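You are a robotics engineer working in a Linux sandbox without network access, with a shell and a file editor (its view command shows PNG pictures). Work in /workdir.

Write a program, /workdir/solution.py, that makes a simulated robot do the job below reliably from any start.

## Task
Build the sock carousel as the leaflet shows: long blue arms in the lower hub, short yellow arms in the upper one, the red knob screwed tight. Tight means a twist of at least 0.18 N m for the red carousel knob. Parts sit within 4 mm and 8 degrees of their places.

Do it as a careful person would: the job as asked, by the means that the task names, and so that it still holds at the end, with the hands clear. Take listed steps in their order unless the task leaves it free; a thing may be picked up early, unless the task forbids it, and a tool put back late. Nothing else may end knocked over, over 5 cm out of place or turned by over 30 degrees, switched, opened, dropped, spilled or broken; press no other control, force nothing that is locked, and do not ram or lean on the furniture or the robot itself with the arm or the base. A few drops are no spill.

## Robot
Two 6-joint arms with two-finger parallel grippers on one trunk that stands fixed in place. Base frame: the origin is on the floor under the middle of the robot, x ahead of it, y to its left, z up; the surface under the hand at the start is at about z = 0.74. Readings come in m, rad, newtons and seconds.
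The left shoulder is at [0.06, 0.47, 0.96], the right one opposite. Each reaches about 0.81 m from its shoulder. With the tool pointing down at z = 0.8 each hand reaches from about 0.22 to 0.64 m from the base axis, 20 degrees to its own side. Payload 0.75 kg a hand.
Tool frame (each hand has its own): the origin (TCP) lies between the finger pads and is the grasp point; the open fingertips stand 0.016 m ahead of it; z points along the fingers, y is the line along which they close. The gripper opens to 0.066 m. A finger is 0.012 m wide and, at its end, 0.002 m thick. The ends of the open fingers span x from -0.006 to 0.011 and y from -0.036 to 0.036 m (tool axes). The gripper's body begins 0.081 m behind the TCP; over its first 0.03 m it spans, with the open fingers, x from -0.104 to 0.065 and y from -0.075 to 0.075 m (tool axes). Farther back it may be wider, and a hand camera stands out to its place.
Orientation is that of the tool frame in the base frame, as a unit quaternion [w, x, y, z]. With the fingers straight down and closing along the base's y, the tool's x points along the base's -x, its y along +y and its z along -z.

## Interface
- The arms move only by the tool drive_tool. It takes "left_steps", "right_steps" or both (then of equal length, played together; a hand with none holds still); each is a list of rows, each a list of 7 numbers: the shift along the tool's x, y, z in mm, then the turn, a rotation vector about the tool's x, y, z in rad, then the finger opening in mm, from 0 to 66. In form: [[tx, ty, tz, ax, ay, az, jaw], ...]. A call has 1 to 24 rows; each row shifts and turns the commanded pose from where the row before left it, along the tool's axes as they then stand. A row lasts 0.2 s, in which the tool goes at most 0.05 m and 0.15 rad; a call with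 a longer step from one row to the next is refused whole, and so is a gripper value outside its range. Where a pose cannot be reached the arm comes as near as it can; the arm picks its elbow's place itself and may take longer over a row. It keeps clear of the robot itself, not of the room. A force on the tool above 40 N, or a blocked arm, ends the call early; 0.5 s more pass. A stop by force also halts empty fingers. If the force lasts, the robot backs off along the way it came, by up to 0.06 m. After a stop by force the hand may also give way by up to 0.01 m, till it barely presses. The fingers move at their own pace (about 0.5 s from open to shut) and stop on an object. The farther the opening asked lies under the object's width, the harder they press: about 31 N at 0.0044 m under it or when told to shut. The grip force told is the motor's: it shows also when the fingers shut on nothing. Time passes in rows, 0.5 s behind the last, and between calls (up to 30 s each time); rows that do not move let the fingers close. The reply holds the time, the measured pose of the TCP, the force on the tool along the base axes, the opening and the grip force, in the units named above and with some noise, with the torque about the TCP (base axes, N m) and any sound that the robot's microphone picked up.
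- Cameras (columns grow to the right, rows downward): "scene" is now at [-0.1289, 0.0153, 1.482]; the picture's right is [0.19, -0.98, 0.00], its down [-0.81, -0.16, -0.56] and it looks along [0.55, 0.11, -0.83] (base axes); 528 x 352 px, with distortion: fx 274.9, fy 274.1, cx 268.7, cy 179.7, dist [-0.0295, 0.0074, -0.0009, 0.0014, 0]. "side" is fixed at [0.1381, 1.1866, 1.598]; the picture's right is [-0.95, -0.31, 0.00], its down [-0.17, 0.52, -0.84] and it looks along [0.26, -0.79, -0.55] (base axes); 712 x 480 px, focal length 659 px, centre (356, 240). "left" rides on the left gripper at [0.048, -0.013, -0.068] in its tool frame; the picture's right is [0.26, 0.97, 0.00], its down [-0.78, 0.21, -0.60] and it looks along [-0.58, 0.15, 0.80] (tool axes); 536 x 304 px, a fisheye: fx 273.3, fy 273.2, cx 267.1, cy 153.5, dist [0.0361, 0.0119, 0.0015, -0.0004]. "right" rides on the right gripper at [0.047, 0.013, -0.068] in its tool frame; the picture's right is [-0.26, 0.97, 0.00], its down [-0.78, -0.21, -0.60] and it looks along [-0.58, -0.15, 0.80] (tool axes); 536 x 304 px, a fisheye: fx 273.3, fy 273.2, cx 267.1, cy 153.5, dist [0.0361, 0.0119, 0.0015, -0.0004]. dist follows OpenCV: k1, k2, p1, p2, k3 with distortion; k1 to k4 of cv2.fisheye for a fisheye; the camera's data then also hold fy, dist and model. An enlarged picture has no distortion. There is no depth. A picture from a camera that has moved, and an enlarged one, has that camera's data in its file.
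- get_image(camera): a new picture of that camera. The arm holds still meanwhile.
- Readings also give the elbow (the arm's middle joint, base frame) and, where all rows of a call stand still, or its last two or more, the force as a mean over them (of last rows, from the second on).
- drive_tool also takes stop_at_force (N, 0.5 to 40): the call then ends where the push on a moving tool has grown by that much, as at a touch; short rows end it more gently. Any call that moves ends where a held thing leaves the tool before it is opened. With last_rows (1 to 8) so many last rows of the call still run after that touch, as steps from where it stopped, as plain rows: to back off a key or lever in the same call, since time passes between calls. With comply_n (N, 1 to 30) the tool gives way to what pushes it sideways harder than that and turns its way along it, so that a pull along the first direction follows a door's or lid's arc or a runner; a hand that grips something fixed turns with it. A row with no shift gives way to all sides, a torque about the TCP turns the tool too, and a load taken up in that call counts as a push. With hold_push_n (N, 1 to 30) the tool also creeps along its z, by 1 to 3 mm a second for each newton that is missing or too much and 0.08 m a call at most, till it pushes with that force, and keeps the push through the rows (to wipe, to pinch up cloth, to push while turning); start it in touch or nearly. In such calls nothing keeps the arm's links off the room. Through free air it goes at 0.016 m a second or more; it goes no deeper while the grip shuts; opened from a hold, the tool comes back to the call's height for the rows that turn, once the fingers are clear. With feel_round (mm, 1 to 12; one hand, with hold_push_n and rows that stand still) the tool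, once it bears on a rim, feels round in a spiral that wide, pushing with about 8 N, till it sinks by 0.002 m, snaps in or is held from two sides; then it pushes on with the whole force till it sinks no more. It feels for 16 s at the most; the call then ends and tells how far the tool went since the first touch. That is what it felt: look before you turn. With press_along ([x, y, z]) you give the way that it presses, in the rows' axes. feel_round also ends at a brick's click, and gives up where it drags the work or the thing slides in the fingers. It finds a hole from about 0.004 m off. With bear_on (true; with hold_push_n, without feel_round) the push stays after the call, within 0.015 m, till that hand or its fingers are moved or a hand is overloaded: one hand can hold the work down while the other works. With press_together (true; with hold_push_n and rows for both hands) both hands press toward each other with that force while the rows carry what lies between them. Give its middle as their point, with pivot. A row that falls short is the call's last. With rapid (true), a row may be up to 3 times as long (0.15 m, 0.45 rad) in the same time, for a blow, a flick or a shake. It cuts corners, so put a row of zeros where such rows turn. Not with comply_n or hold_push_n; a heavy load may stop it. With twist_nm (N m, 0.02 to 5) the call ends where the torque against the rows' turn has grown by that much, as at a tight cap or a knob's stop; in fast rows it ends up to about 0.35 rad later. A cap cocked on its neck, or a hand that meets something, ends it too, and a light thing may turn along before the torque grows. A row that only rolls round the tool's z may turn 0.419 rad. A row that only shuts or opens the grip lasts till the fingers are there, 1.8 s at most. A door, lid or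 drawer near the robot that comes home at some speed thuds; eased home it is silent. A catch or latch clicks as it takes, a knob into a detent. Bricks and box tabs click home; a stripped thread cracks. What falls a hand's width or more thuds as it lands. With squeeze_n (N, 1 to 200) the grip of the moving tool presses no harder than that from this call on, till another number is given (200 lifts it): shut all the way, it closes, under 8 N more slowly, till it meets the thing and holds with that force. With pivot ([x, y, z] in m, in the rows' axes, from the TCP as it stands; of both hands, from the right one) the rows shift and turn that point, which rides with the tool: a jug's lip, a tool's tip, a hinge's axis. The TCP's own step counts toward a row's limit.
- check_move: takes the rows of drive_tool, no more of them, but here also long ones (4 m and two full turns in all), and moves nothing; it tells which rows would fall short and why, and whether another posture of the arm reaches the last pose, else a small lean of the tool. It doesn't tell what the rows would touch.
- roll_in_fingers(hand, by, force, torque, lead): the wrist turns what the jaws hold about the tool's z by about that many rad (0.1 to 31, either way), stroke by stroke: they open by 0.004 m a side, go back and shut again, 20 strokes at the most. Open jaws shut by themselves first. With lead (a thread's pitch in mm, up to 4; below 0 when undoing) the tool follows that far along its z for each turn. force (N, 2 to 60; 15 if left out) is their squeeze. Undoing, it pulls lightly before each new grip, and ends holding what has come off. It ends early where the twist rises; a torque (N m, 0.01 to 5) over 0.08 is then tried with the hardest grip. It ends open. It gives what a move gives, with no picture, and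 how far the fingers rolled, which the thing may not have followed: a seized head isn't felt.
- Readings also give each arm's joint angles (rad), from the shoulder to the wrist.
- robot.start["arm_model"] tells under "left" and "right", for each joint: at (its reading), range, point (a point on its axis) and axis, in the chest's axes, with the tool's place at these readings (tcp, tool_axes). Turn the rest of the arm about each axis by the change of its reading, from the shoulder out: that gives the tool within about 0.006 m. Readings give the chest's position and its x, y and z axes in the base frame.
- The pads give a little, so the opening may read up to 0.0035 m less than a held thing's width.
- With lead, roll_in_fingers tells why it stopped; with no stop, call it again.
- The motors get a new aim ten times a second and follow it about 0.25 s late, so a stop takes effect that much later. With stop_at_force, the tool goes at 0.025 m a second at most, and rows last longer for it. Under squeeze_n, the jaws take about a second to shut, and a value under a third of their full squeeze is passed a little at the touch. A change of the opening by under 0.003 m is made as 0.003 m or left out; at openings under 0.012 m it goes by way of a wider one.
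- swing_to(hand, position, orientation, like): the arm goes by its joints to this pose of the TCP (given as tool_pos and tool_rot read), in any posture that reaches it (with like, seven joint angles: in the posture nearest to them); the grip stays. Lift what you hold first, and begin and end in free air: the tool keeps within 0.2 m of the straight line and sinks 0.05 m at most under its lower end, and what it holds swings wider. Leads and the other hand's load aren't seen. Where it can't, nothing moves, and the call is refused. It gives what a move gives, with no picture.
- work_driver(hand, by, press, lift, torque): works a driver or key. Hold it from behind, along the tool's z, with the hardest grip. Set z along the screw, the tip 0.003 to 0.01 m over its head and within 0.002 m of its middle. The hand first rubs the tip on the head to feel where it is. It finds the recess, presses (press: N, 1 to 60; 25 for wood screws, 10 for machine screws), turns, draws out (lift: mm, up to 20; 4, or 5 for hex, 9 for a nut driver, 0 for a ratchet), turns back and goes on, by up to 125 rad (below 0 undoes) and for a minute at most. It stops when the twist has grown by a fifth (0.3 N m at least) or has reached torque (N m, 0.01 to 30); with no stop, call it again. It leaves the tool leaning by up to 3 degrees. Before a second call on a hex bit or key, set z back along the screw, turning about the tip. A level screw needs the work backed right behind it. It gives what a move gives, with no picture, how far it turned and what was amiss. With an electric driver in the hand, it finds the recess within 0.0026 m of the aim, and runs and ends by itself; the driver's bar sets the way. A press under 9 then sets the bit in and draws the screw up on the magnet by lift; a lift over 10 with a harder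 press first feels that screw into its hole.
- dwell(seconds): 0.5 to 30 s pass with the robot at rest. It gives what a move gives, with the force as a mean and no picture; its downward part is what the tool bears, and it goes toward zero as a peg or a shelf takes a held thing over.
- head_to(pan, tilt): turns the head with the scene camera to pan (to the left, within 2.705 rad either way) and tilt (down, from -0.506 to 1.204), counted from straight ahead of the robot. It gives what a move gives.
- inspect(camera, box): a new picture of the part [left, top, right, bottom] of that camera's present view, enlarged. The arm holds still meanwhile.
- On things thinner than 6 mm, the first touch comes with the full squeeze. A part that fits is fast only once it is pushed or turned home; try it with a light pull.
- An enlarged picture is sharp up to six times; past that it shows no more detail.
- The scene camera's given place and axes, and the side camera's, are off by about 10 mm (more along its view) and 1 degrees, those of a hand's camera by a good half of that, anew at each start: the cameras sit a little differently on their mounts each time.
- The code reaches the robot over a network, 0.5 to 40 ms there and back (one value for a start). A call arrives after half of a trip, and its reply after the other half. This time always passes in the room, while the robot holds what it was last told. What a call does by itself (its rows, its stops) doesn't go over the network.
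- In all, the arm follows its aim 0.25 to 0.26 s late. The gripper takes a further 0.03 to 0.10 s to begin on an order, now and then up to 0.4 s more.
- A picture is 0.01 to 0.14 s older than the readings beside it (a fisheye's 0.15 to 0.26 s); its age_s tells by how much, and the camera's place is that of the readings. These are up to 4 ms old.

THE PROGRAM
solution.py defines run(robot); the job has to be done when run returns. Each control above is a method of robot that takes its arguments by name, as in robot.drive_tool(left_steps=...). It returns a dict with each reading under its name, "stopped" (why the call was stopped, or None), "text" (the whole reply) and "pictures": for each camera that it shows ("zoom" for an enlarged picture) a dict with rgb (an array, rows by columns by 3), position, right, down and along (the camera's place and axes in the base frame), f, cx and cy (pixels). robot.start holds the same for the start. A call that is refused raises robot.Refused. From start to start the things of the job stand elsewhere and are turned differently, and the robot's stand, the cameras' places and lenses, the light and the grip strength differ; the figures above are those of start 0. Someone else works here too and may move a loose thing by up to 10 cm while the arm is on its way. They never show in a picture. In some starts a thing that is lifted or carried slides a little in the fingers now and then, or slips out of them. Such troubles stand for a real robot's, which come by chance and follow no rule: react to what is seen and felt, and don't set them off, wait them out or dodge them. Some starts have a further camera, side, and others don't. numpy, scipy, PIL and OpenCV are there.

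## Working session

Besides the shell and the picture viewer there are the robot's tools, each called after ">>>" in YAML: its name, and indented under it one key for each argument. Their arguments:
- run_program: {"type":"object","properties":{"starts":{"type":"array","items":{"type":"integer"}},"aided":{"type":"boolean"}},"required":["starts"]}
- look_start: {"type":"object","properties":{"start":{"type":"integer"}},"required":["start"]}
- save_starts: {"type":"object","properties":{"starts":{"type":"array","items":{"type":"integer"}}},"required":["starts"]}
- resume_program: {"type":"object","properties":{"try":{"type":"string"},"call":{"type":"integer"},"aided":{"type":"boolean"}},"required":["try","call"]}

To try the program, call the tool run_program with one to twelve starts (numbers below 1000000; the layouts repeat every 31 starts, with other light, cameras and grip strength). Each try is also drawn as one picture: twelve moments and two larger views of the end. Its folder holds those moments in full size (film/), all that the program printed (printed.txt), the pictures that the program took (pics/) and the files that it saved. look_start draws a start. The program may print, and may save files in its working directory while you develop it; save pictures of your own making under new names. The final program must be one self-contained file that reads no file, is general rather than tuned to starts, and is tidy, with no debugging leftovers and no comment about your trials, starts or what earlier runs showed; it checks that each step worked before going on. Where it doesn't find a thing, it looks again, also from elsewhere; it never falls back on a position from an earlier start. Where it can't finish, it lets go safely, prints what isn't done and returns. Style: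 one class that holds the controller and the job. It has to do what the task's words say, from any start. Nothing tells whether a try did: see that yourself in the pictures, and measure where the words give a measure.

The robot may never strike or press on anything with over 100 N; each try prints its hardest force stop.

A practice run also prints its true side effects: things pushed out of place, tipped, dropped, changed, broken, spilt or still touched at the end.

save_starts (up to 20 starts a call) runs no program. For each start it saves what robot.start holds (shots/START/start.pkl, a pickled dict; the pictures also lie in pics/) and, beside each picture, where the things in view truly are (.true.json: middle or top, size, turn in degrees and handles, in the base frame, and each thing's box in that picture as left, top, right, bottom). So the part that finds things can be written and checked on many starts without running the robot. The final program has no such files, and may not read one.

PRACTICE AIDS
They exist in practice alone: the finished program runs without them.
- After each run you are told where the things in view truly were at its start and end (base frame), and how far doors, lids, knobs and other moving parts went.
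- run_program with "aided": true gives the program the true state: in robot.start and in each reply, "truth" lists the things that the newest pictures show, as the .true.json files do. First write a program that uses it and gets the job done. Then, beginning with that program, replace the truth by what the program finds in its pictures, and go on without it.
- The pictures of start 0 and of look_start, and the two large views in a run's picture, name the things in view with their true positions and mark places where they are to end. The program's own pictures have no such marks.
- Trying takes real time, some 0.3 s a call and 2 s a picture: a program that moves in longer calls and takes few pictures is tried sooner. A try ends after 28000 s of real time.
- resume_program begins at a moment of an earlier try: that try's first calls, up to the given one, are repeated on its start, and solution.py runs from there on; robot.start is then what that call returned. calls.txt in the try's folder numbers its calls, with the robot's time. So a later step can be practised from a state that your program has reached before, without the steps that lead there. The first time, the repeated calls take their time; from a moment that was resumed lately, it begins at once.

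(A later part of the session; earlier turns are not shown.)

```bash
cd /workdir && cat src/70_handling.py
```

```text
    # ------------------------------------------------------------------------ taking and leaving

    def fine(self, hand, pose):
        """The posture for a tool pose if the arm can be guided finely in it; an empty hand plans with a reserve."""
        reserve = 0 if hand.held else 3
        q = inverse(hand, pose, 4 + reserve)
        return q if q is not None and abs(q[4]) > 12 + reserve and q[2] > 21 + 2 * reserve else None

    def sweep(self, hand, q, goal, cloud, jaw):
        """The least room along a straight move, and the posture at its end."""
        path = self.line(hand, q, goal, 10)
        if path is None:
            return -np.inf, q
        return min(self.clearance(hand, step, cloud, jaw, None, 8) for step in path), path[-1]

    def way_to(self, hand, q, cloud, jaw):
        """The best straight approach to a posture: its room (endless if it is no bottleneck) and where it begins."""
        tool, enough, best = forward(hand, q), self.clearance(hand, q, cloud, jaw, None, 5) - 1, (-np.inf, None)
        for back in at(z=42) @ tool, tool @ at(z=-50), at(z=35) @ tool @ at(z=-30), tool @ at(z=-75):
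            room, above = self.sweep(hand, q, back, cloud, jaw)
            if room > best[0] and above[4] * np.sign(q[4]) > 8 and self.clearance(hand, above, cloud, jaw, None, 8) > 6:
                if room > enough:
                    return np.inf, above
                best = room, above
        return best

    def reach_for(self, hand, thing, grasp, cloud):
        """How to get to a grasp and lift the thing: the room there is, the opening and the posture before it."""
        tool = thing.pose @ grasp.tool
        q, least = inverse(hand, tool, 6), max(0.3 - self.daring / 7, -2)
        if q is None or abs(q[4]) < 8 or self.clearance(hand, q, cloud, grasp.width + 5, None, 8) < least:
            return None
        own = carry(thing.pose, thing.shape.points)
        for jaw in sorted({min(66, grasp.width + spare) for spare in (20, 13, 9)}, reverse=True):
            room = min(self.clearance(hand, q, cloud, gape, None, 8) for gape in (jaw, grasp.width + 5, grasp.width))
            if room < least or self.clearance(hand, q, own, jaw, None, 8) < 0.5:
                continue
            if not self.other(hand).held and self.sweep(hand, q, at(z=45) @ tool, cloud, grasp.width)[0] < least:
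                return None
            way, above = self.way_to(hand, q, np.vstack([cloud, own]), jaw)
            if way > least:
                room = min(room, way)
                cost = 60 / (max(room, 0) + 1) - 60 / 9 - 20 * min(room, 0) + 25 * (jaw < min(66, grasp.width + 13))
                return Record(hand=hand, grasp=grasp, room=room, jaw=jaw, above=above, q=q, cost=cost)
        return None

    def choose_grasp(self, hand, thing, later):
        """The best way to take a thing, given what each grasp will cost later; None if there is none."""
        other, choice = self.other(hand), grasps(thing.name)
        cloud = self.obstacles(hand, [thing], other.q if other.held else self.park_posture(other))
        tools = thing.pose @ np.array([grasp.tool for grasp in choice])
        ends = (tools @ np.c_[LOW_CORNERS, np.ones(len(LOW_CORNERS))].T).transpose(0, 2, 1)[..., :3].reshape(-1, 3)
        clear = (ends[:, 2] > self.floor(ends)).reshape(len(choice), -1).all(1)
        options = []
        for k in np.flatnonzero(clear & (norm(tools[:, :3, 3] - hand.shoulder, axis=1) < 800)):
            q = inverse(hand, tools[k], 6)
            if q is not None:
                cost = choice[k].cost + later(hand, choice[k]) + strain(q) / 2 + max(48 - q[2], 0)
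                options.append((cost + self.daring * self.random.random(), choice[k]))
        best, least = None, np.inf
        for cost, grasp in sorted(options, key=lambda option: option[0]):
            if cost >= least:
                break
            plan = self.reach_for(hand, thing, grasp, cloud)
            if plan and cost + plan.cost < least:
                plan.cost += cost
                best, least = plan, plan.cost
        return best

    def approach(self, hand, tool, via):
        """Brings the empty hand from a place before a pose to it; gives how far it stays off."""
        tip, back = np.array([0.0, 0, 10]), unit(via - tool[:3, 3])
        self.glide(hand, at(*back * 22) @ tool)

        def error(rest):
            return worth_mending(hand, carry(tool, tip) + back * rest - carry(hand.pose, tip))

        for rest in 17, 8, 0:
            for again in range(2 if rest else 4):
                if not again or norm(error(rest)) > 1.5 and not self.held_up(hand):
                    self.creep(hand, tip, carry(hand.pose, tip) + error(rest - bool(again)))
            if norm(error(rest)) > 6 or self.held_up(hand):
                break
        return norm(error(0))

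    def glance(self, hand, thing):
        """Looks whether a thing is still where the hand is about to take it, and refines its pose."""
        shot = self.snap(hand, carry(thing.pose, thing.shape.key), 18)
        shot.screens += screens_of([other for other in self.things + self.boards if other is not thing])
        shot.doubt, seen = (0.2, 0.05), Record(shape=thing.shape, pose=thing.pose)
        if self.locate(seen, shot, 13, doubt=((2, 2, 0.03), (0.03, 0.03, 1))) > 0.5:
            self.set_pose(thing, seen.pose)
        elif seen.score < -8 and self.daring < 10 and not thing.fitted:
            raise RuntimeError("the %s is no longer in its place" % thing.name)

    def set_pose(self, thing, pose):
        thing.pose = pose
        for hand in self.hands:
            if hand.held is thing:
                hand.grip = inv(hand.pose) @ pose

    def bottom_out(self, hand, thing, grasp):
        """Lets fingertips that would hold by little sink on, as far as what the thing lies on allows."""
        deeper, tip = thing.pose[:3, :3] @ grasp.deeper, np.array([0.0, 0, 16])
        others = np.vstack([carry(other.pose, other.shape.points) for other in self.things if other is not thing])
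        if deeper.any() and room_round(hand_bodies(grasp.width), carry(inv(at(*deeper) @ hand.pose), others), 8) > 0:
            self.creep(hand, tip, carry(hand.pose, tip) + deeper)
            self.relax(hand)

    def take(self, thing, plan, squeeze=200):
        """Closes a hand on a thing."""
        hand = plan.hand
        self.set_jaw(hand, max(plan.jaw, 40))
        self.travel(hand, plan.above)
        if self.other(hand).held is not thing:
            self.glance(hand, thing)
        elif thing.shape.kind != "arm":
            self.refit(hand, thing, 0.5)
        hand.jaw = plan.jaw
        tool = thing.pose @ plan.grasp.tool
        if self.approach(hand, tool, tool[:3, 3] + (forward(hand, plan.above) - forward(hand, plan.q))[:3, 3]) < 4:
            self.bottom_out(hand, thing, plan.grasp)
            self.set_jaw(hand, 0, squeeze)
            if abs(hand.width - plan.grasp.width + 1.2) < 3:
                hand.held, hand.grip = thing, gripped(inv(hand.pose) @ thing.pose, plan.grasp)
                hand.span, hand.grasp = hand.width, plan.grasp
                return
            self.set_jaw(hand, plan.jaw)
        self.glide(hand, forward(hand, plan.above))
        raise RuntimeError("the %s was missed" % thing.name)

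    def pivots(self, hand):
        """The poses that a held thing takes if it turns between the pads, and the doubt that the pads leave."""
        grip = gripped(hand.grip, hand.grasp)
        pads = at(2, 0, 8)
        poses = [hand.pose @ pads @ ry(turn) @ inv(pads) @ grip for turn in (0, -3, 3, -6, 6, -10, 10, -15, 15, -21, 21)]
        return poses, spread((2, 0.03, 2), (0.1, 3, 0.1), inv(pads) @ grip)

    def refit(self, hand, thing, tilt):
        """Measures a round part that is between the fingers, with the doubt about its tilt in degrees."""
        shot = self.snap(hand, carry(thing.pose, thing.shape.key))
        shot.doubt, seen = (0.05, 0.02), Record(shape=thing.shape, pose=thing.pose)
        seen.pose = best_move(seen, [shot], across(shot, seen, 10))
        fit([seen], [spread(2, tilt)], [shot], (24, 18, 12, 8, 5, 3, 2))
        if seen.match > 0.5:
            self.set_pose(thing, seen.pose)

    def measure_grip(self, hand):
        """Looks how a round part lies in the fingers; an arm shows too little of itself for that."""
        if hand.held.shape.kind != "arm":
            self.refit(hand, hand.held, 2)

    def relax(self, hand):
        """Takes the strain out of an arm whose hand is held by something."""
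        self.shift(hand, forward(hand, self.lead(hand, hand.q, 0))[:3, 3] - forward(hand, hand.aim)[:3, 3])

    def let_go(self, hand, spare=11):
        """Opens the hand and takes it away."""
        hand.held = None
        self.set_jaw(hand, min(66, hand.width + spare))
        self.withdraw(hand)

    def withdraw(self, hand):
        """Takes the open hand away from a thing by the way that has most room."""
        cloud, tool = self.obstacles(hand), hand.pose
        level = unit(tool[:3, 2] * (1, 1, 0))
        goals = [tool @ at(z=-50), at(z=45) @ tool, at(z=25) @ tool @ at(z=-35), at(*(15 * UP - 50 * level)) @ tool,
                 tool @ at(z=-25), at(z=25) @ tool]
        ways = [self.sweep(hand, hand.q, goal, cloud, hand.jaw) for goal in goals]
        rooms = [min(room, 5) + self.clearance(hand, end, cloud, 0, None, 15) / 5 - 0.1 * k for k, (room, end) in enumerate(ways)]
        self.glide(hand, goals[int(np.argmax(rooms))])

    def free_spots(self, hand, thing):
        """Poses in which a thing would rest freely on the table or a board, the best first."""
        spots = block(self.front[0] + np.arange(50, 330, 20), np.arange(-540, 541, 20), (0,))
        reach = norm((spots - hand.shoulder)[:, :2], axis=1)
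        merits = np.minimum(self.off_way(spots), 280) + np.minimum(spots[:, 0] - self.front[0], 110) / 2 - np.abs(reach - 400) / 4
        spots, merits = spots[reach < 600], merits[reach < 600]
        taken = self.obstacles(hand, other=self.park_posture(self.other(hand)))
        tree, found = cKDTree(taken[(taken[:, 2] > TABLE + BOARD_TOP + 7) & (taken[:, 2] < TABLE + 250), :2]), []
        for (attitude, cost), bearing in itertools.product(attitudes(thing.shape, hand.grip), range(0, 360, 30)):
            rest = rz(bearing) @ attitude
            points = (spots[:, None] + carry(rest, thing.shape.key[::3]) * (1.1, 1.1, 1)).reshape(-1, 3)
            room = tree.query(points[:, :2], distance_upper_bound=45)[0].reshape(len(spots), -1).min(1)
            levels = (self.floor(points) + 100 * ~self.on_table(points, 30)).reshape(len(spots), -1)
            found += [(merits[k] + min(room[k], 45) - cost, at(*spots[k, :2], levels[k, 0]) @ rest)
                      for k in np.flatnonzero((room > 10) & (np.ptp(levels, axis=1) == 0) & (levels[:, 0] < STAND_TOP))]
        return [pose for _, pose in sorted(found, key=lambda option: -option[0])]

    def put_down(self, hand):
        """Sets what a hand holds on a free spot."""
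        thing, cloud = hand.held, self.obstacles(hand, other=self.park_posture(self.other(hand)))
        for pose in self.free_spots(hand, thing)[::1 + self.daring // 5]:
            q = self.fine(hand, at(z=4) @ pose @ inv(hand.grip))
            if q is not None and strain(q) < 20 + self.daring and self.clearance(hand, q, cloud, hand.width, None, 8) > 0.5:
                room, above = self.sweep(hand, q, at(z=46) @ forward(hand, q), cloud, min(66, hand.width + 11))
                if room > 2:
                    self.travel(hand, above)
                    self.glide(hand, at(z=8) @ forward(hand, q))
                    self.sink(hand, thing.shape.middle, [5, 4, 3, 3, 3, 3, 4], False)
                    self.relax(hand)
                    return self.let_go(hand)
        raise RuntimeError("no place to put the %s down" % thing.name)

    # ------------------------------------------------------------------------ fetching

    def takeovers(self, grip, width, wanted, margin=10):
        """Those of the wanted grasps, with their costs, that leave room for a hand which holds the thing."""
        points = carry(inv(grip), hand_points(min(66, width + 11)))
        return ((cost, grasp) for cost, grasp in wanted
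                if room_round(hand_bodies(min(66, grasp.width + 20)), carry(grasp.grip, points), 12) > margin)

    def wanted(self, hand, thing, later):
        """The plain grasps that suit what a hand is to do later, the best first."""
        costs = [(later(hand, grasp), grasp) for grasp in grasps(thing.name) if not grasp.cost]
        return sorted((option for option in costs if option[0] < np.inf), key=lambda option: option[0])

    def nearest_first(self, thing):
        return sorted(self.hands, key=lambda hand: norm(hand.shoulder - carry(thing.pose, thing.shape.middle)))

    def plan_take(self, thing, later=lambda hand, grasp: 0):
        """How the nearer hand, or else the other one, takes a thing; None if neither can."""
        points = carry(thing.pose, thing.shape.points)
        self.sag = np.clip(self.sag + (points[:, 2] - self.floor(points)).min(), -5, 0)
        return next(filter(None, (self.choose_grasp(hand, thing, later) for hand in self.nearest_first(thing))), None)

    def plan_fetch(self, thing, later):
        """Which hand takes a thing and how, and which one has it in the end and how; None if there is no way."""
        plan = self.plan_take(thing, later)
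        if plan:
            return Record(**vars(plan), last=plan.hand, final=plan.grasp)
        wanted = functools.cache(lambda hand: self.wanted(self.other(hand), thing, later))
        found = {}

        def takeover(hand, grasp):
            if (hand, grasp.style) not in found:
                found[hand, grasp.style] = next(self.takeovers(grasp.grip, grasp.width, wanted(hand)[:150]), (np.inf, None))
            return found[hand, grasp.style]

        plan = self.plan_take(thing, lambda hand, grasp: takeover(hand, grasp)[0])
        return plan and Record(**vars(plan), last=self.other(plan.hand), final=takeover(plan.hand, plan.grasp)[1])

    def pick_up(self, thing, plan):
        if plan is None:
            raise RuntimeError("the %s cannot be taken" % thing.name)
        self.take(thing, plan)
        self.glide(plan.hand, at(z=45) @ plan.hand.pose, free=False)
        self.sag = 0
        self.measure_grip(plan.hand)
        return plan.hand

    def fetch(self, thing, later, first=lambda plan: None):
        """Picks a loose part up, after what its plan needs first; gives the hand that then holds it as later suits."""
        for _ in range(2):
            self.examine_or_miss(thing)
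            plan = self.plan_fetch(thing, later)
            if plan:
                first(plan)
                self.pick_up(thing, plan)
                if plan.last is not plan.hand:
                    self.hand_over(plan.hand, plan.last, later)
                return plan.last
            self.move_aside(thing)
        raise RuntimeError("the %s cannot be taken the right way" % thing.name)

    def move_aside(self, thing):
        """Takes a part in any way and sets it on a free spot; if it lies under the arms, it turns these away first."""
        plan, middle = self.plan_take(thing), carry(thing.pose, thing.shape.middle)
        for hub in self.stack():
            if plan is None and hub.arms and norm((middle - hub.pose[:3, 3])[:2]) < 250:
                self.find_turn(self.left, hub)
                turn = wrap(heading(middle - hub.pose[:3, 3]) + 36 - heading(hub.pose[:3, 0]), 72)
                if abs(turn) > 6:
                    self.turn_hub(hub, turn)
                plan = self.plan_take(thing)
        self.put_down(self.pick_up(thing, plan))

    def examine_or_miss(self, thing):
        if not self.examine(thing):
            self.miss(thing, "is not where it was")

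    def meeting(self, giver, taker, later, margin=10):
        """The posture in which a hand best offers its part to the other one, with a margin between them if it can."""
        thing, options = giver.held, []
        wanted = self.takeovers(giver.grip, giver.width, self.wanted(taker, thing, later), margin)
        wanted = list(itertools.islice(wanted, 10))
        places = block(self.front[0] + np.array([70, 140]), (-150, -60, 60, 170), (930, 1040))
        for place, bearing, lean, roll in itertools.product(places, (-15, 20, 55, 90), (35, 65, 95), range(0, 360, 30)):
            tool = at(*place) @ rz(-bearing * giver.side) @ ry(180 - lean) @ rz(roll)
            q = inverse(giver, tool, 10)
            for cost, grasp in wanted if q is not None else ():
                other = self.fine(taker, tool @ giver.grip @ grasp.tool)
                if other is not None:
                    cost += strain(other) + strain(q) / 2 + place[2] / 20 + self.daring * self.random.random()
                    options.append((cost, q, grasp))
        own, best = self.obstacles(giver, other=self.park_posture(taker)), (0, None)
        free = (option[1:] for option in sorted(options, key=lambda option: option[0]) if self.room(giver, option[1], own) > 30)
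        for q, grasp in itertools.islice(free, 120):
            offered = Record(shape=thing.shape, pose=forward(giver, q) @ giver.grip)
            plan = self.reach_for(taker, offered, grasp, self.obstacles(taker, [thing], q))
            if plan and plan.room > best[0] + 0.5:
                best = plan.room, q
            if best[0] > 7:
                break
        if best[1] is None and margin < 7:
            raise RuntimeError("the %s cannot be handed over" % thing.name)
        return self.meeting(giver, taker, later, margin - 2.5) if best[1] is None else best[1]

    def hand_over(self, giver, taker, later):
        thing = giver.held
        self.travel(giver, self.meeting(giver, taker, later))
        self.measure_grip(giver)
        shot = self.look(taker, carry(thing.pose, thing.shape.key), 190, heading(taker.shoulder - thing.pose[:3, 3]), 25, 20,
                         screens=self.screens(giver))
        seen = Record(shape=thing.shape, pose=thing.pose)
        if shot:
            poses, doubt = self.pivots(giver)
            believed, shot.doubt = shot.pose, (2, 0.1)
            register([seen], [[pose] for pose in poses], [shot])
            fit([seen], [doubt], [shot], (10, 7, 5, 3, 2))
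            if seen.match > 0.5:
                self.set_pose(thing, believed @ inv(shot.pose) @ seen.pose)
        plan = self.choose_grasp(taker, thing, lambda hand, grasp: later(hand, grasp) + 10 * grasp.cost)
        if plan is None:
            raise RuntimeError("the %s cannot be taken over" % thing.name)
        self.take(thing, plan)
        self.let_go(giver, 16)
        self.measure_grip(taker)
        self.park(giver)
```

```bash
cd /workdir && cat src/40_motion.py src/50_looking.py
```

```text
class CarouselBuilder:
    """Finds the parts, calibrates both arms on them, and builds the carousel."""

    def __init__(self, robot):
        self.robot, self.troubles = robot, (RuntimeError, robot.Refused)
        self.hands = self.left, self.right = [self.new_hand(name) for name in ("left", "right")]
        self.things, self.boards, self.sightings, self.lost = [], [], [], []
        self.front, self.eye, self.foot, self.site = np.array([300.0, 0, TABLE]), None, None, None
        self.sides, self.settled = np.array([-580.0, 580]), False
        self.random, self.daring, self.sag = np.random.default_rng(0), 0, 0
        self.note(robot.start)

    def new_hand(self, name):
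        start = self.robot.start
        hand = hand_from(start["arm_model"][name], np.array(start["chest position"]))
        hand.name, hand.side = name, np.sign(hand.shoulder[1])
        hand.mount = hand.nominal = inv(tool_reading(start, name)) @ camera_pose(start["pictures"][name])
        hand.offset, hand.band, hand.slack = np.zeros(6), np.zeros((2, 6)), np.zeros(6)
        hand.aim = hand.held = hand.grip = hand.grasp = hand.exit = None
        hand.jaw, hand.span = 66.0, 0
        return hand

    # ------------------------------------------------------------------------ moving

    def note(self, reply):
        """Takes over the readings of a reply."""
        self.reply, self.rested = reply, False
        for hand in self.hands:
            joints = hand.zero + hand.sign * np.degrees(reply[hand.name + "_joint angles"])[hand.moving]
            hand.read = joints + joint_step(hand, joints, gap(forward(hand, joints), tool_reading(reply, hand.name)), 2)
            hand.width = reply[hand.name + "_width"] * 1000
            self.update(hand)

    def check(self, reply):
        """Takes over the reply to a move, and raises if the move was cut short or a part slipped out."""
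        self.note(reply)
        for hand in self.hands:
            if hand.held and hand.width < hand.span - 4:
                thing, hand.held = hand.held, None
                self.miss(thing, "slipped out of the fingers")
        if reply["stopped"] or " short" in reply["text"] or " leant " in reply["text"]:
            raise RuntimeError(reply["stopped"] or "a move was hindered")

    def miss(self, thing, why):
        self.things.remove(thing)
        self.lost.append(thing)
        raise RuntimeError("the %s %s" % (thing.name, why))

    def update(self, hand):
        hand.q = hand.read + hand.offset
        hand.pose = forward(hand, hand.q)
        if hand.held:
            hand.held.pose = hand.pose @ hand.grip

    def rest(self):
        if not self.rested:
            self.check(self.robot.dwell(seconds=0.5))
            self.rested = True

    def lead(self, hand, q, way):
        """The command that brings the joints to q against sag and friction when they move the given ways."""
        low, high = friction_band(hand, q) + hand.band
        return q - hand.offset + (low + high) / 2 + way * (high - low) / 2

    def learn(self, hand, moved):
        """Learns the friction from where the joints that moved freely came to rest."""
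        for joint in np.flatnonzero(np.abs(moved) > 0.05):
            way = np.sign(moved[joint])
            miss = np.clip((hand.aim - self.lead(hand, hand.q, way))[joint], -0.4, 0.4)
            hand.band[:, joint] += miss * np.array([0.3, 0.15])[::-int(way)]

    def swing(self, hand, q):
        """One move along a straight line in joint space."""
        way = np.clip((q - hand.q) / 0.3, -1, 1)
        aim = np.clip(self.lead(hand, q, way), hand.low, hand.high)
        pose, like = forward(hand, aim), np.zeros(7)
        like[hand.moving] = np.radians((aim - hand.zero) * hand.sign)
        self.check(self.robot.swing_to(
            hand=hand.name, position=(pose[:3, 3] / 1000).tolist(), like=like.tolist(),
            orientation=np.roll(Rotation.from_matrix(pose[:3, :3]).as_quat(), 1).tolist()))
        hand.aim, hand.slack = aim, way * self.play(hand)

    def drive(self, hand, aims):
        """Plays commanded joint angles as rows."""
        rows, pose = [], forward(hand, hand.aim)
        for aim in aims:
            first, goal = pose, forward(hand, aim)
            step = gap(first, goal)
            count = int(max(norm(step[:3]) / 45, norm(step[3:]) / 0.14)) + 1
            for k in range(1, count + 1):
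                following = between(first, goal, k / count)
                rows.append([*gap(pose, following).tolist(), float(hand.jaw)])
                pose = following
        for k in range(0, len(rows), 24):
            self.check(self.robot.drive_tool(**{hand.name + "_steps": rows[k:k + 24]}))
        hand.aim = aims[-1]

    def follow(self, hand, path, free=True):
        """Moves through joint angles, a row for each."""
        before = hand.q
        ways = np.clip(np.diff([before, *path], axis=0) * len(path) / 0.2, -1, 1)
        self.drive(hand, [self.lead(hand, q, way) for q, way in zip([before, *path], [ways[0], *ways])])
        hand.slack = ways[-1] * self.play(hand)
        if free:
            self.learn(hand, (hand.q - before) * (ways[-1] == np.sign(hand.q - before)))

    def play(self, hand):
        """Half the width of the band in which each joint sticks."""
        low, high = friction_band(hand, hand.q) + hand.band
        return np.maximum(high - low, 0.1) / 2

    def held_up(self, hand):
        """Whether the command has run so far ahead of the hand that it must be pressing on something."""
        free = np.clip(hand.aim, self.lead(hand, hand.q, -1), self.lead(hand, hand.q, 1))
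        return norm((forward(hand, hand.aim) - forward(hand, free))[:3, 3]) > 10

    def shift(self, hand, vector, pitch=4.0):
        """Shifts the command without turning it, which the arm follows more finely than a turn."""
        command, before = forward(hand, hand.aim), hand.q
        options = postures(hand, at(*vector) @ command)
        if not options:
            raise RuntimeError("a shift is out of reach")
        count = min(int(norm(vector) / pitch) + 1, 24)
        row = [*(command[:3, :3].T @ vector / count).tolist(), 0, 0, 0, float(hand.jaw)]
        self.check(self.robot.drive_tool(**{hand.name + "_steps": [row] * count}))
        aim = min(options, key=lambda option: np.abs(option - hand.aim).max())
        moved, play = hand.q - before, self.play(hand)
        hand.slack = np.clip(hand.slack + aim - hand.aim - moved, -play, play)
        along = (np.abs(moved) > 0.08) & (moved * (aim - hand.aim) > 0)
        hand.slack[along], hand.aim = (np.sign(moved) * play)[along], aim

    def creep(self, hand, point, target, pitch=4.0):
        """Shifts the command so that a point of the tool's frame gets to a target, taking up the joints' play."""
        motion, play = jacobian(hand, hand.q), self.play(hand)
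        effect = hand.pose[:3, :3] @ (adjoint(at(*point)) @ motion)[:3]
        rates = np.transpose([joint_step(hand, hand.q, np.r_[axis, 0, 0, 0]) for axis in hand.pose[:3, :3]])
        vector = error = target - carry(hand.pose, point)
        for _ in range(80):
            taken = hand.slack + rates @ vector
            vector = vector + 0.4 * (error - effect @ (taken - np.clip(taken, -play, play)))
        self.shift(hand, vector, pitch)
        return target - carry(hand.pose, point)

    def line(self, hand, q, goal, pitch):
        """Joint angles along the straight line from a posture to a tool pose, or None."""
        first, path = forward(hand, q), []
        step = gap(first, goal)
        count = int(max(norm(step[:3]), norm(step[3:]) * 150) / pitch) + 1
        for k in range(1, count + 1):
            options = postures(hand, between(first, goal, k / count))
            q, last = min(options, key=lambda option: np.abs(option - q).max(), default=q + 360), q
            if np.abs(q - last).max() > 4 + pitch or (q < hand.low + 1).any() or (q > hand.high - 1).any():
                return None
            path.append(q)
        return path

    def glide(self, hand, goal, pitch=12, free=True):
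        """Moves the tool straight to a pose, a pitch in mm for each row."""
        path = self.line(hand, hand.q, goal, pitch)
        if path is None:
            raise RuntimeError("a straight move is out of reach")
        self.follow(hand, path, free)

    def set_jaw(self, hand, opening, squeeze=200):
        hand.jaw = opening
        self.note(self.robot.drive_tool(**{hand.name + "_steps": [[0, 0, 0, 0, 0, 0, float(opening)]] * 2},
                                        squeeze_n=squeeze))

    def open(self, hand):
        if min(hand.jaw, hand.width + 2) < 66:
            self.set_jaw(hand, 66)

    # ------------------------------------------------------------------------ keeping clear

    def obstacles(self, hand, but=(), other=None):
        """Points on all that a hand could meet, with the other hand in a posture or where it is."""
        clouds = [carry(thing.pose, thing.shape.points) for thing in self.things + self.boards
                  if thing is not hand.held and thing not in but]
        return np.vstack([*clouds, LEAFLET_ROOM + self.front, self.arm_points(self.other(hand), other)])

    def arm_points(self, hand, q=None):
        _, elbow, _, tool = links(hand, hand.q if q is None else q)
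        return np.vstack([carry(tool, hand_points(opening(hand))), carry(elbow, FOREARM_POINTS)])

    def other(self, hand):
        return self.right if hand is self.left else self.left

    def floor(self, points):
        """The height of the table, a board or the robot's stand under points, less the sag of the thing to be taken."""
        level = np.where(points[:, 0] < STAND_FRONT, STAND_TOP, TABLE)
        for board in self.boards:
            over = (np.abs(carry(inv(board.pose), points)[:, :2]) < board.shape.half).all(1)
            level[over] = TABLE + BOARD_TOP
        return level + self.sag

    def clearance(self, hand, q, cloud, jaw, load=None, limit=60.0):
        """The least room that the arm, its hand and what it carries have in a posture."""
        _, elbow, wrist, tool = links(hand, q)
        bodies = hand_bodies(jaw, load)
        room = room_round(bodies, carry(inv(tool), cloud), limit)
        corners = np.vstack([carry(tool @ pose, piece.corners) - pad * UP for pose, piece, pad in bodies]
                            + [wrist[:3, 3] - WRIST_RADIUS * UP])
        along = carry(inv(elbow), cloud)
        along[:, 2] -= np.clip(along[:, 2], 0, hand.fore)
        return min(room, (corners[:, 2] - self.floor(corners)).min(), norm(along, axis=1).min() - WRIST_RADIUS)

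    def room(self, hand, q, cloud):
        """The clearance of a hand as it is, with what it holds."""
        return self.clearance(hand, q, cloud, opening(hand), hand.held and Record(shape=hand.held.shape, grip=hand.grip))

    def passable(self, hand, a, b, cloud, margin):
        """Whether the line in joint space keeps a margin, which may be less near its ends."""
        poses = [forward(hand, a + (b - a) * share) for share in np.linspace(0, 1, 5)]
        length = sum(norm(gap(p, q) * (1, 1, 1, 130, 130, 130)) for p, q in zip(poses, poses[1:])) + 1
        first, last, done = self.room(hand, a, cloud), self.room(hand, b, cloud), 8
        while done < length:
            spare = self.room(hand, a + (b - a) * done / length, cloud) - min(
                margin, first - 3 + 0.15 * done, last - 3 + 0.15 * (length - done))
            if spare < 0:
                return False
            done += 10 + spare
        return last > 0

    def shifted(self, hand, q, shifts):
        """The postures next to one in which the tool is shifted, as far as there are any."""
        found = []
        for shift in shifts:
            options = postures(hand, at(*shift) @ forward(hand, q))
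            options = [option for option in options if (option > hand.low + 3).all() and (option < hand.high - 3).all()]
            found += sorted(options, key=lambda option: np.abs(option - q).max())[:1]
        return found

    def ways_out(self, hand, q, cloud):
        """Postures above and behind one, and beside it where there is most room."""
        pose = forward(hand, q)
        home = unit((hand.shoulder - pose[:3, 3]) * (1, 1, 0))
        shifts = [rise * UP + back * home for rise, back in ((60, 0), (130, 30), (60, 90), (220, 90))]
        found = self.shifted(hand, q, [*shifts, 10 * UP - 70 * pose[:3, 2]])
        if self.room(hand, q, cloud) < 25:
            aside = max(self.shifted(hand, q, ring(40, 15, 12)), default=q, key=lambda via: self.room(hand, (q + via) / 2, cloud))
            found += [aside, *self.shifted(hand, aside, shifts[1:])]
        return found

    def route(self, hand, goal, margin=25, scatter=0):
        """Postures through which the hand gets to a goal in free air, or None."""
        cloud = self.obstacles(hand)
        if self.passable(hand, hand.q, goal, cloud, margin):
            return [goal]
        park = self.park_posture(hand)
        vias = [via for q in (hand.q, goal, (hand.q + goal) / 2) for via in self.ways_out(hand, q, cloud)]
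        vias += [via for q in (hand.q, goal) for via in self.shifted(hand, q, self.random.normal(15 * UP, 45, (scatter, 3)))]
        vias += [park, np.r_[park[:5], hand.q[5]], np.r_[park[:5], goal[5]]]
        nodes = [hand.q, goal, *(via for via in vias if self.room(hand, via, cloud) > margin)]
        pace = np.array([1, 1, 1, 0.5, 0.5, 0.3])
        costs = np.array([[np.abs((a - b) * pace).max() + 15 for b in nodes] for a in nodes])
        costs[0, 1], checked = np.inf, set()
        while True:
            lengths, previous = dijkstra(costs, indices=0, return_predecessors=True)
            if np.isinf(lengths[1]):
                return None
            way = [1]
            while way[0]:
                way.insert(0, previous[way[0]])
            for i, j in zip(way, way[1:]):
                if (i, j) not in checked and not self.passable(hand, nodes[i], nodes[j], cloud, margin):
                    costs[i, j] = np.inf
                    break
                checked.add((i, j))
            else:
                return [nodes[i] for i in way[1:]]

    def travel(self, hand, goal, polite=True):
        """Goes to a posture through free air; the other hand makes way if it has to and is empty."""
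        other = self.other(hand)
        polite = polite and not other.held and np.abs(other.q - self.park_posture(other)).max() > 5
        crowded = polite and self.room(hand, goal, self.arm_points(other)) < 24
        way = None if crowded else self.route(hand, goal)
        if way is None and polite:
            self.park(other)
        way = way or self.route(hand, goal) or self.route(hand, goal, 10) or self.route(hand, goal, 10, 20)
        if way is None:
            raise RuntimeError("no free way for the %s hand" % hand.name)
        for goal in way:
            self.leg(hand, goal)

    def leg(self, hand, goal):
        """Follows a line in joint space, in halves where the robot would not take it in one swing."""
        places = np.array([forward(hand, q)[:3, 3] for q in np.linspace(hand.q, goal, 9)])
        bulge = norm(places - np.linspace(places[0], places[-1], 9), axis=1).max()
        if bulge < 130 and places[:, 2].min() > min(places[0, 2], places[-1, 2]) - 30:
            try:
                return self.swing(hand, goal)
            except self.robot.Refused:
                if np.abs(goal - hand.q).max() < 15:
                    raise
        self.leg(hand, (hand.q + goal) / 2)
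        self.leg(hand, goal)

    def park_posture(self, hand):
        return inverse(hand, at(300, hand.shoulder[1] + 60 * hand.side, 1030) @ rz(15 * hand.side) @ ry(170))

    def park(self, hand):
        if np.abs(hand.q - self.park_posture(hand)).max() > 3:
            self.travel(hand, self.park_posture(hand), False)

    # ------------------------------------------------------------------------ looking

    def screens(self, *hands):
        """The robot's hands and forearms, which hide things from the cameras."""
        found = []
        for hand in hands or self.hands:
            found += [(pose, piece, None) for pose, piece in zip(finger_poses(hand.pose, hand.width), FINGERS)]
            found += [(hand.pose, piece, None) for piece in HAND_BODY[:3]]
            found.append((links(hand, hand.q)[1], FOREARM, None))
        return found

    def enlarged(self, camera, spots, most):
        lens = self.robot.start["pictures"][camera]
        boxes = boxes_over(spots * lens["f"] + (lens["cx"], lens["cy"]), np.array(lens["rgb"].shape[1::-1]), most,
                           1.5 if camera == "scene" else 1)
        self.rest()
        return stitched([self.robot.inspect(camera=camera, box=box)["pictures"]["zoom"] for box in boxes])

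    def snap(self, hand, points, margin=12, most=300):
        """An enlarged picture from a hand's camera that holds the points."""
        self.rest()
        pose = hand.pose @ hand.mount
        local = (carry(inv(pose), points)[:, None] + ring(margin, 0, 8)).reshape(-1, 3)
        aside = norm(local[:, :2], axis=1, keepdims=True)
        spots = local[:, :2] / aside * np.minimum(np.arctan2(aside, local[:, 2:]), 0.9)
        shot = shot_from(self.enlarged(hand.name, spots, most), pose)
        shot.hand, shot.read, shot.screens, shot.points = hand, hand.read, self.screens(), points
        return shot

    def overview(self, points, margin=15):
        """An enlarged picture from the scene camera that holds the points."""
        local = (carry(inv(self.eye), points)[:, None] + ring(margin, 0, 8)).reshape(-1, 3)
        shot = shot_from(self.enlarged("scene", local[:, :2] / local[:, 2:], 85), self.eye)
        shot.screens, shot.doubt = self.screens(), (1.0, 0.05)
        return shot

    def viewpoint(self, hand, points, span, bearing, rise, roll=None, extra=np.zeros((0, 3)), screens=(), unlike=()):
        """A free posture from which the hand's camera sees points from about a bearing and an elevation."""
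        cloud, target = np.vstack([self.obstacles(hand), extra]), (points.min(0) + points.max(0)) / 2
        sight, options = unit(hand.mount[:3, :3] @ (0, -0.17, 1)), []
        held = swing_onto(sight, UP) @ at(*-hand.mount[:3, 3])
        for turn, tilt, far in itertools.product(range(-80, 81, 20), (0, -12, 12, -25), (1, 1.3)):
            view = at(*target) @ rz(bearing + turn) @ ry(-90 - min(rise + tilt, 90)) @ at(z=-span * far)
            cost = abs(turn) * np.cos(np.radians(rise)) + abs(tilt) + 40 * (far - 1)
            cost += sum(4 * max(55 - angle(view[:3, 2], target - shot.pose[:3, 3]), 0) for shot in unlike)
            for spin in range(-180, 180, 24):
                q = inverse(hand, view @ rz(spin) @ held, 8)
                if q is not None:
                    effort = np.abs(q - hand.q).max() / 6 if roll is None else abs(q[5] - roll)
                    options.append((cost + effort + abs(q[3]) / 6, q))
        best, least = None, np.inf
        for cost, q in sorted(options, key=lambda option: option[0]):
            if cost > least:
                break
            cost += 150 * self.hidden(hand, q, points, screens)
            if cost < least and self.room(hand, q, cloud) > 25:
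                best, least = q, cost
        return best

    def hidden(self, hand, q, points, screens=()):
        """The share of points that a hand's camera would not see from a posture."""
        tool = forward(hand, q)
        camera = tool @ hand.mount
        fingers = [(pose, piece, None) for pose, piece in zip(finger_poses(tool, hand.jaw - 4), FINGERS)]
        local = carry(inv(camera), points)
        return (covered(camera[:3, 3], points, [*fingers, *screens]) | (np.abs(local[:, 1]) > 0.55 * local[:, 2])).mean()

    def look(self, hand, points, span, bearing, rise, margin=12, most=300, **options):
        """Takes a hand's camera to see points; gives its picture, or None where it cannot get to."""
        q = self.viewpoint(hand, points, span, bearing, rise, **options)
        if q is None:
            return None
        self.travel(hand, q)
        return self.snap(hand, points, margin, most)

    def locate(self, thing, shot, span, turns=(0,), doubt=(8, 6)):
        """Searches a thing within a span of where it is expected, and fits it to a picture."""
        thing.pose = best_move(thing, [shot], grid(span, 2.5), turns)
        fit([thing], [spread(*doubt, placed(thing.pose, 0))], [Record(**vars(shot))], (20, 14, 10, 6, 4, 3, 2))
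        return thing.match
```

```bash
cd /workdir && cat src/25_models.py src/90_job.py
```

```text
def hub_shape(colour):
    slot = np.array([(12.65, -4.27, 24), (24.4, -4.27, 24), (24.4, 4.27, 24), (12.65, 4.27, 24)])
    marks = [(carry(rz(72 * i), slot), "dark") for i in range(5)] + [(ring(5.57, z), "dark") for z in (0, 24)]
    return shape("hub", colour, [lathe((28, 0), (29, 1), (29, 23), (28, 24))], marks)


def arm_shape(colour, end, pegs):
    """The origin is the middle of the tenon's root, x runs out along the bar."""
    bar = np.vstack([block((-5.25, end), (-3.2, 3.2), (0.5, 9)), block((-4.75, end - 0.5), (-3.7, 3.7), (0.5, 9)),
                     block((-4.75, end - 0.5), (-3.2, 3.2), (0, 9.5))])
    tenon = np.vstack([block((-5.45, 5.45), (-3.8, 3.8), (0, -17.6)), block((-3.8, 3.8), (-2.2, 2.2), (-20.3,))])
    return shape("arm", colour, [bar, tenon], extras=[block((x - 4.5, x + 4.5), (-3.3, 3.3), (-23, 0)) for x in pegs], end=end)


def board_shape(dowels):
    """A board with its rack of two notched rails, and its dowels."""
    rails = [block((x - 3, x + 3), (-100, 100), (8, 35)) for x in (21, 63)]
    notches = [block((x - 3, x + 3), (y + side - 2, y + side + 2), (35, 42))
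               for x in (21, 63) for y in range(-80, 81, 40) for side in (-7, 7)]
    dowels = [lathe((6, 8), (6, 24)) + (x, y, 0) for x, y in dowels]
    return shape("board", "wood", [block((-130, 130), (-125, 125), (0, 8))], extras=rails + notches + dowels,
                 half=np.array([130, 125]))


SHAPES = {
    "foot": shape("foot", None, [lathe((75, 0), (75, 11), (14, 20)), lathe((4.95, 20), (4.95, 224.4)),
                                 lathe((3.9, 224.4), (3.9, 235.6)), lathe((3.1, 235.6), (3.1, 238))]),
    "post": shape("post", None, [lathe((12, 0), (12, 75))],
                  [(ring(radius, z), kind) for radius, kind in ((12, "edge"), (6.5, "dark")) for z in (0, 75)]),
    "blue hub": hub_shape("blue"),
    "blue arm": arm_shape("blue", 121.7, (46, 80, 114)),
    "spool": shape("spool", None, [lathe((27, 10.7), (27, 13.5)), lathe((11.5, 13.5), (11.5, 56))],
                   [(ring(11.5, 56), "edge"), (ring(5.6, 56), "dark")], [lathe((11.5, 0), (11.5, 10.7))]),
    "yellow hub": hub_shape("yellow"),
    "yellow arm": arm_shape("yellow", 87.8, (46, 80)),
    "cover": shape("cover", "teal", [lathe((28, 10.7), (28, 18.8), (22.3, 23), (11, 26)), lathe((11.5, 0), (11.5, 10.7))],
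                   [(ring(5.6, 26), "dark")]),
    "knob": shape("knob", "red", [lathe((9.4, 0), (9.4, 14)), lathe((14.2, 14), (14.2, 25.8), (9.7, 28))], rough=0.6),
    "canopy": shape("canopy", None, [lathe((156, 96), (156, 129)), lathe((107, 176), (107, 209))]),
    "left board": board_shape([(-75, -16)]),
    "right board": board_shape([(-75, 89), (-75, -89)]),
}
HOLDS = {"foot": {60: 10, 90: 10, 150: 10, 215: 10}, "post": {60: 24, 45: 24}, "hub": {14: 58, 17: 58}, "spool": {42: 23, 34: 23},
         "cover": {15: 56}, "knob": {20: 29, 3: 19}}
SIDE_TILTS = {"post": 90, "hub": 90, "spool": 110, "cover": 30, "knob": 72}
SEATS = {"foot": 0, "post": 20, "blue hub": 95, "spool": 119, "yellow hub": 175, "cover": 199, "knob": 225}
PARTS = {"left": ["blue hub", "knob", "post"] + ["blue arm"] * 5,
         "right": ["yellow hub", "cover", "spool"] + ["yellow arm"] * 5}

FINGER = np.vstack([block((-4, 9), (0.5, 3), (16,)), block((-32, 32), (0.5, 26), (-60, -81))])
FINGERS = [solid(FINGER), solid(FINGER * (1, -1, 1))]
HAND_BODY = [solid(block((-35, 35), (-75, 75), (-81, -125))), solid(block((-35, 35), (-35, 35), (-125, -200))),
             solid(block((-104, -30), (-24, 24), (-81, -140))), solid(block((25, 65), (-28, 28), (-54, -90)))]
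HAND_POINTS, FINGER_POINTS = skin(HAND_BODY, 10), skin(FINGERS[:1], 6)
LOW_CORNERS = np.vstack([block((-4, 9), (-10, 10), (16,)), *(piece.corners for piece in HAND_BODY)])
FOREARM_POINTS = np.vstack([ring(45, z, 12) for z in range(0, 331, 15)])
FOREARM = solid(np.vstack([ring(35, 0, 8), ring(35, 330, 8)]))
LEAFLET_ROOM = block((410,), range(-290, 291, 10), range(0, 301, 10))
BODY_ROOM, WRIST_RADIUS = 4, 50
TABLE, STAND_FRONT, STAND_TOP, BOARD_TOP = 740.0, 215, 835.0, 8
SLOT_RADIUS, ROD_TOP, RAIL_TOP, TENON = 18.5, 238, 35, 20.3
KNOB_GRIP, STROKE, PITCH, TWIST, ATTEMPTS = 27, 330, 1.25, 0.3, 8
TABLE_VIEW = block((260, 780), (-520, 640), (TABLE, TABLE + 60))


def finger_poses(tool, jaw):
    return tool @ at(y=jaw / 2), tool @ at(y=-jaw / 2)


def hand_bodies(jaw, load=None):
    """The convex bodies of a hand and its load: their poses in the tool's frame, and the room each is given."""
    bodies = [(pose, piece, 0) for pose, piece in zip(finger_poses(np.eye(4), jaw), FINGERS)]
    bodies += [(np.eye(4), piece, BODY_ROOM) for piece in HAND_BODY]
    return bodies + [(load.grip, piece, 0) for piece in (load.shape.solids if load else ())]


def hand_points(jaw):
    finger = FINGER_POINTS + (0, jaw / 2, 0)
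    return np.vstack([HAND_POINTS, finger, finger * (1, -1, 1)])


def room_round(bodies, points, limit):
    points = points[norm(points - (0, 0, -80), axis=1) < 220 + limit]
    for pose, piece, pad in bodies:
        limit = min(limit, distance(piece, carry(inv(pose), points), limit + pad) - pad)
    return limit


def opening(hand):
    return max(hand.jaw, hand.width)


def friction_band(hand, q):
    """How far a command has to lie from each joint's angle to move it down, and to move it up."""
    _, elbow, wrist, tool = frames = links(hand, q)
    upper, fore, tip = np.diff([pose[:3, 3] for pose in frames], axis=0) @ rz(q[0])[:3, 0] / 1000
    twist, bend = np.cross(UP, tool[:3, 2]) @ np.c_[elbow[:3, 2], wrist[:3, 1]]
    down = [-0.13, -0.25 - 4.5 * upper - 4.7 * fore - 2.3 * tip, -0.14 - 2 * fore - 0.4 * tip, -0.16, -0.18, -0.1]
    up = [0.13, 0.16 - 1.9 * upper - fore - tip, 0.29 - 0.9 * fore - 0.6 * tip, 0.15, 0.29, 0.1]
    return np.array([down, up]) - (0, 0, 0, 0.5 * twist, 0.15 * bend, 0)


def strain(q):
    """How awkward a posture is for fine work."""
    return abs(q[3]) / 8 + max(abs(q[4]) - 60, 0) / 3 + max(25 - abs(q[4]), 0) + max(45 - q[2], 0) / 2


def worth_mending(hand, error):
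    """An error of place without the part along a stretched arm, which only wide swings of its joints would mend."""
    along, spare = unit(links(hand, hand.q)[2][:3, 3] - hand.shoulder), np.clip((50 - hand.q[2]) / 5, 0, 3.5)
    return error - along * np.clip(error @ along, -spare, spare)


def slot_pose(hub_pose, k):
    return hub_pose @ rz(72 * k) @ at(SLOT_RADIUS, 0, 24)


def arm_grasps(end):
    """Ways to hold an arm across its bar, or edgewise by a peg; a skewed one squares up as the jaws shut."""
    found = []

    def add(x, z, side, lean, turn, offsets, width, skews, deeper):
        square = at(x, 0, z) @ side @ ry(180 + lean) @ rz(turn)
        for offset, skew in itertools.product(offsets, skews):
            found.append(Record(tool=at(x, 0, z) @ rx(skew) @ at(-x, 0, -z) @ square @ at(*offset), width=width,
                                grip=inv(square @ at(*offset)), middle=np.array([x, 0, z]), across=square[:3, 1],
                                deeper=-deeper * side[:3, 2], style=(x, z, lean, turn, side.tobytes(), offset[2]),
                                cost=abs(skew) + abs(offset[1]) / 2 + 5 * (z < 0)))

    for x, lean, turn in itertools.product((14, 22, 30, 38, 46, 54, 63, 72, 85, 100), range(-60, 61, 15), (0, 180)):
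        add(x, 4.7, rx(0), lean, turn, [(-2, 0, -11), (-2, 0, -5)], 7.5, (0, -20, 20, -35, 35), 0)
    for lean, turn, roll in itertools.product(range(-45, 46, 15), (0, 180), (90, -90, 180)):
        back = 16 - (2.5 - 6.5 * abs(np.sin(np.radians(lean)))) / np.cos(np.radians(lean))
        offsets = [(-2.5, shift, -back) for shift in (0, -4, 4)]
        for x in 22, 29, 63, 97:
            add(x, 4.7, rx(roll), lean, turn, offsets, 7.5 if roll == 180 else 9.5, (0, -20, 20), 4.5)
        for x, width in ((0, 10.9), (46, 9), (80, 9)) if roll != 180 else ():
            add(x, -11, rx(roll) @ rz(90), lean, turn, offsets[:1], width, (0,), 4.5)
    return [grasp for grasp in found if grasp.middle[0] < end - 6]


def round_grasps(model):
    """Ways to hold a round part across its axis; the steepest leans are for one that lies upside down."""
    found = []
    leans = (0, 15, 25, 32, 40, 50, 62, 70, 80, 90, 115, 140, 165, 180, -15, -30, -65)
    for (height, width), lean, back in itertools.product(HOLDS[model.kind].items(), leans, (6, 11)):
        tool = at(z=height) @ ry(180 - lean) @ at(*((0, 0, -back - 2) if model.kind == "knob" else (-2, 0, -back)))
        if room_round(hand_bodies(width + 2), carry(inv(tool), model.points), 5) > 0:
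            found += [Record(tool=rz(bearing) @ tool, width=width, grip=inv(rz(bearing) @ tool), middle=height * UP,
                             across=None, deeper=np.zeros(3), style=(height, lean, back), cost=back - 6)
                      for bearing in range(0, 360, 15)]
    return found


@functools.cache
def grasps(name):
    """Ways to hold a thing: the tool's pose in the thing's frame, and the thing's middle and width between the pads."""
    model = SHAPES[name]
    return arm_grasps(model.end) if model.kind == "arm" else round_grasps(model)


def attitudes(model, grip):
    """Poses in which a held thing can meet a level top, tipped as little as the hand's body needs, and their costs."""
    for roll in 0, 90, -90, 180:
        level = rx(roll) @ at(*-model.middle)
        fingers = (level @ inv(grip))[:3, 2]
        for tip in (0, 10, 20, 35) if fingers[2] < 0.05 else ():
            rest = frame(turn=unit(np.cross(UP, fingers)) * np.radians(tip)) @ level
            heights = carry(rest @ inv(grip), LOW_CORNERS)[:, 2]
            lowest = min(carry(rest, model.corners)[:, 2].min(), heights[:4].min())
            if heights[4:].min() > lowest + 2:
                yield at(z=-lowest) @ rest, 200 * (roll != 0) + 4 * tip
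                break


def gripped(relative, grasp):
    """A thing's pose in the tool's frame once the jaws have centred it and squared it up."""
    across = unit(relative[1, :3] * (1, 1, 0)) if grasp.across is None else grasp.across
    square = swing_onto(relative[:3, :3] @ across, np.array([0, 1, 0])) @ placed(relative, 0)
    return at(*carry(relative, grasp.middle) * (1, 0, 1)) @ square @ at(*-grasp.middle)

    # ------------------------------------------------------------------------ the job

    def empty_hands(self):
        """Gets both hands empty, open and parked."""
        self.sag = 0
        for hand in self.hands:
            self.swing(hand, hand.q)
        for hand in self.hands:
            shared = hand.held and hand.held in (self.foot, self.other(hand).held)
            if shared or not hand.held and self.room(hand, hand.q, self.obstacles(hand)) < 10:
                self.let_go(hand)
        for hand in self.hands:
            if hand.held:
                if hand.held.task:
                    self.lift_clear(hand)
                hand.held.task = None
                self.put_down(hand)
        for hand in self.hands:
            self.park(hand)
            self.open(hand)

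    def recover(self):
        """Tidies up after a setback, and finds what was lost or has moved."""
        self.empty_hands()
        if self.foot and self.foot.fitted:
            self.find_foot(7)
            for hub in self.stack():
                if hub.arms:
                    self.find_turn(self.left, hub)
        while self.lost:
            self.find_again(self.lost[0])
        if self.site is not None:
            self.set_foot()

    def persist(self, step, *arguments):
        """Does a step; after a setback it tidies up and tries again, each time with more varied choices."""
        for attempt in range(ATTEMPTS):
            self.daring = 5 * attempt
            try:
                if attempt:
                    self.recover()
                return step(*arguments)
            except self.troubles as trouble:
                print("Setback: %s." % trouble)
        raise RuntimeError("too many setbacks")

    def prepare(self):
        for hand in self.hands:
            self.swing(hand, hand.q)
        for hand in self.hands:
            self.park(hand)
        self.calibrate_all(self.first_look())
        for hand in self.hands:
            self.survey(hand)
            self.park(hand)
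        self.foot.fitted = True

    def steps(self):
        """The job's steps in the leaflet's order: what each is called, its method and its arguments."""
        yield "finding the parts", self.prepare
        yield "setting the foot", self.set_foot
        for name in "post", "blue hub", "spool", "yellow hub":
            yield "the " + name, self.add_round, name
            for count in range(1, 6) if name.endswith("hub") else ():
                yield "arm %d of the %s" % (count, name), self.add_arm, name, count
        yield "the cover", self.add_round, "cover"
        yield "setting the knob on the rod", self.set_knob
        yield "lining the arms up", self.line_up
        yield "screwing the knob on", self.run_knob_down
        yield "tightening the knob", self.tighten_knob

    def stand_clear(self):
        """Sets down what the hands hold, and takes them away."""
        for attempt in range(3):
            self.daring = 10 * attempt
            try:
                return self.empty_hands()
            except self.troubles as trouble:
                print("Setback: %s." % trouble)

    def build(self):
        steps = list(self.steps())
        try:
            while steps:
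                self.persist(*steps[0][1:])
                steps.pop(0)
        except self.troubles:
            print("Not done: %s." % ", ".join(step[0] for step in steps))
        self.stand_clear()


def run(robot):
    CarouselBuilder(robot).build()
```

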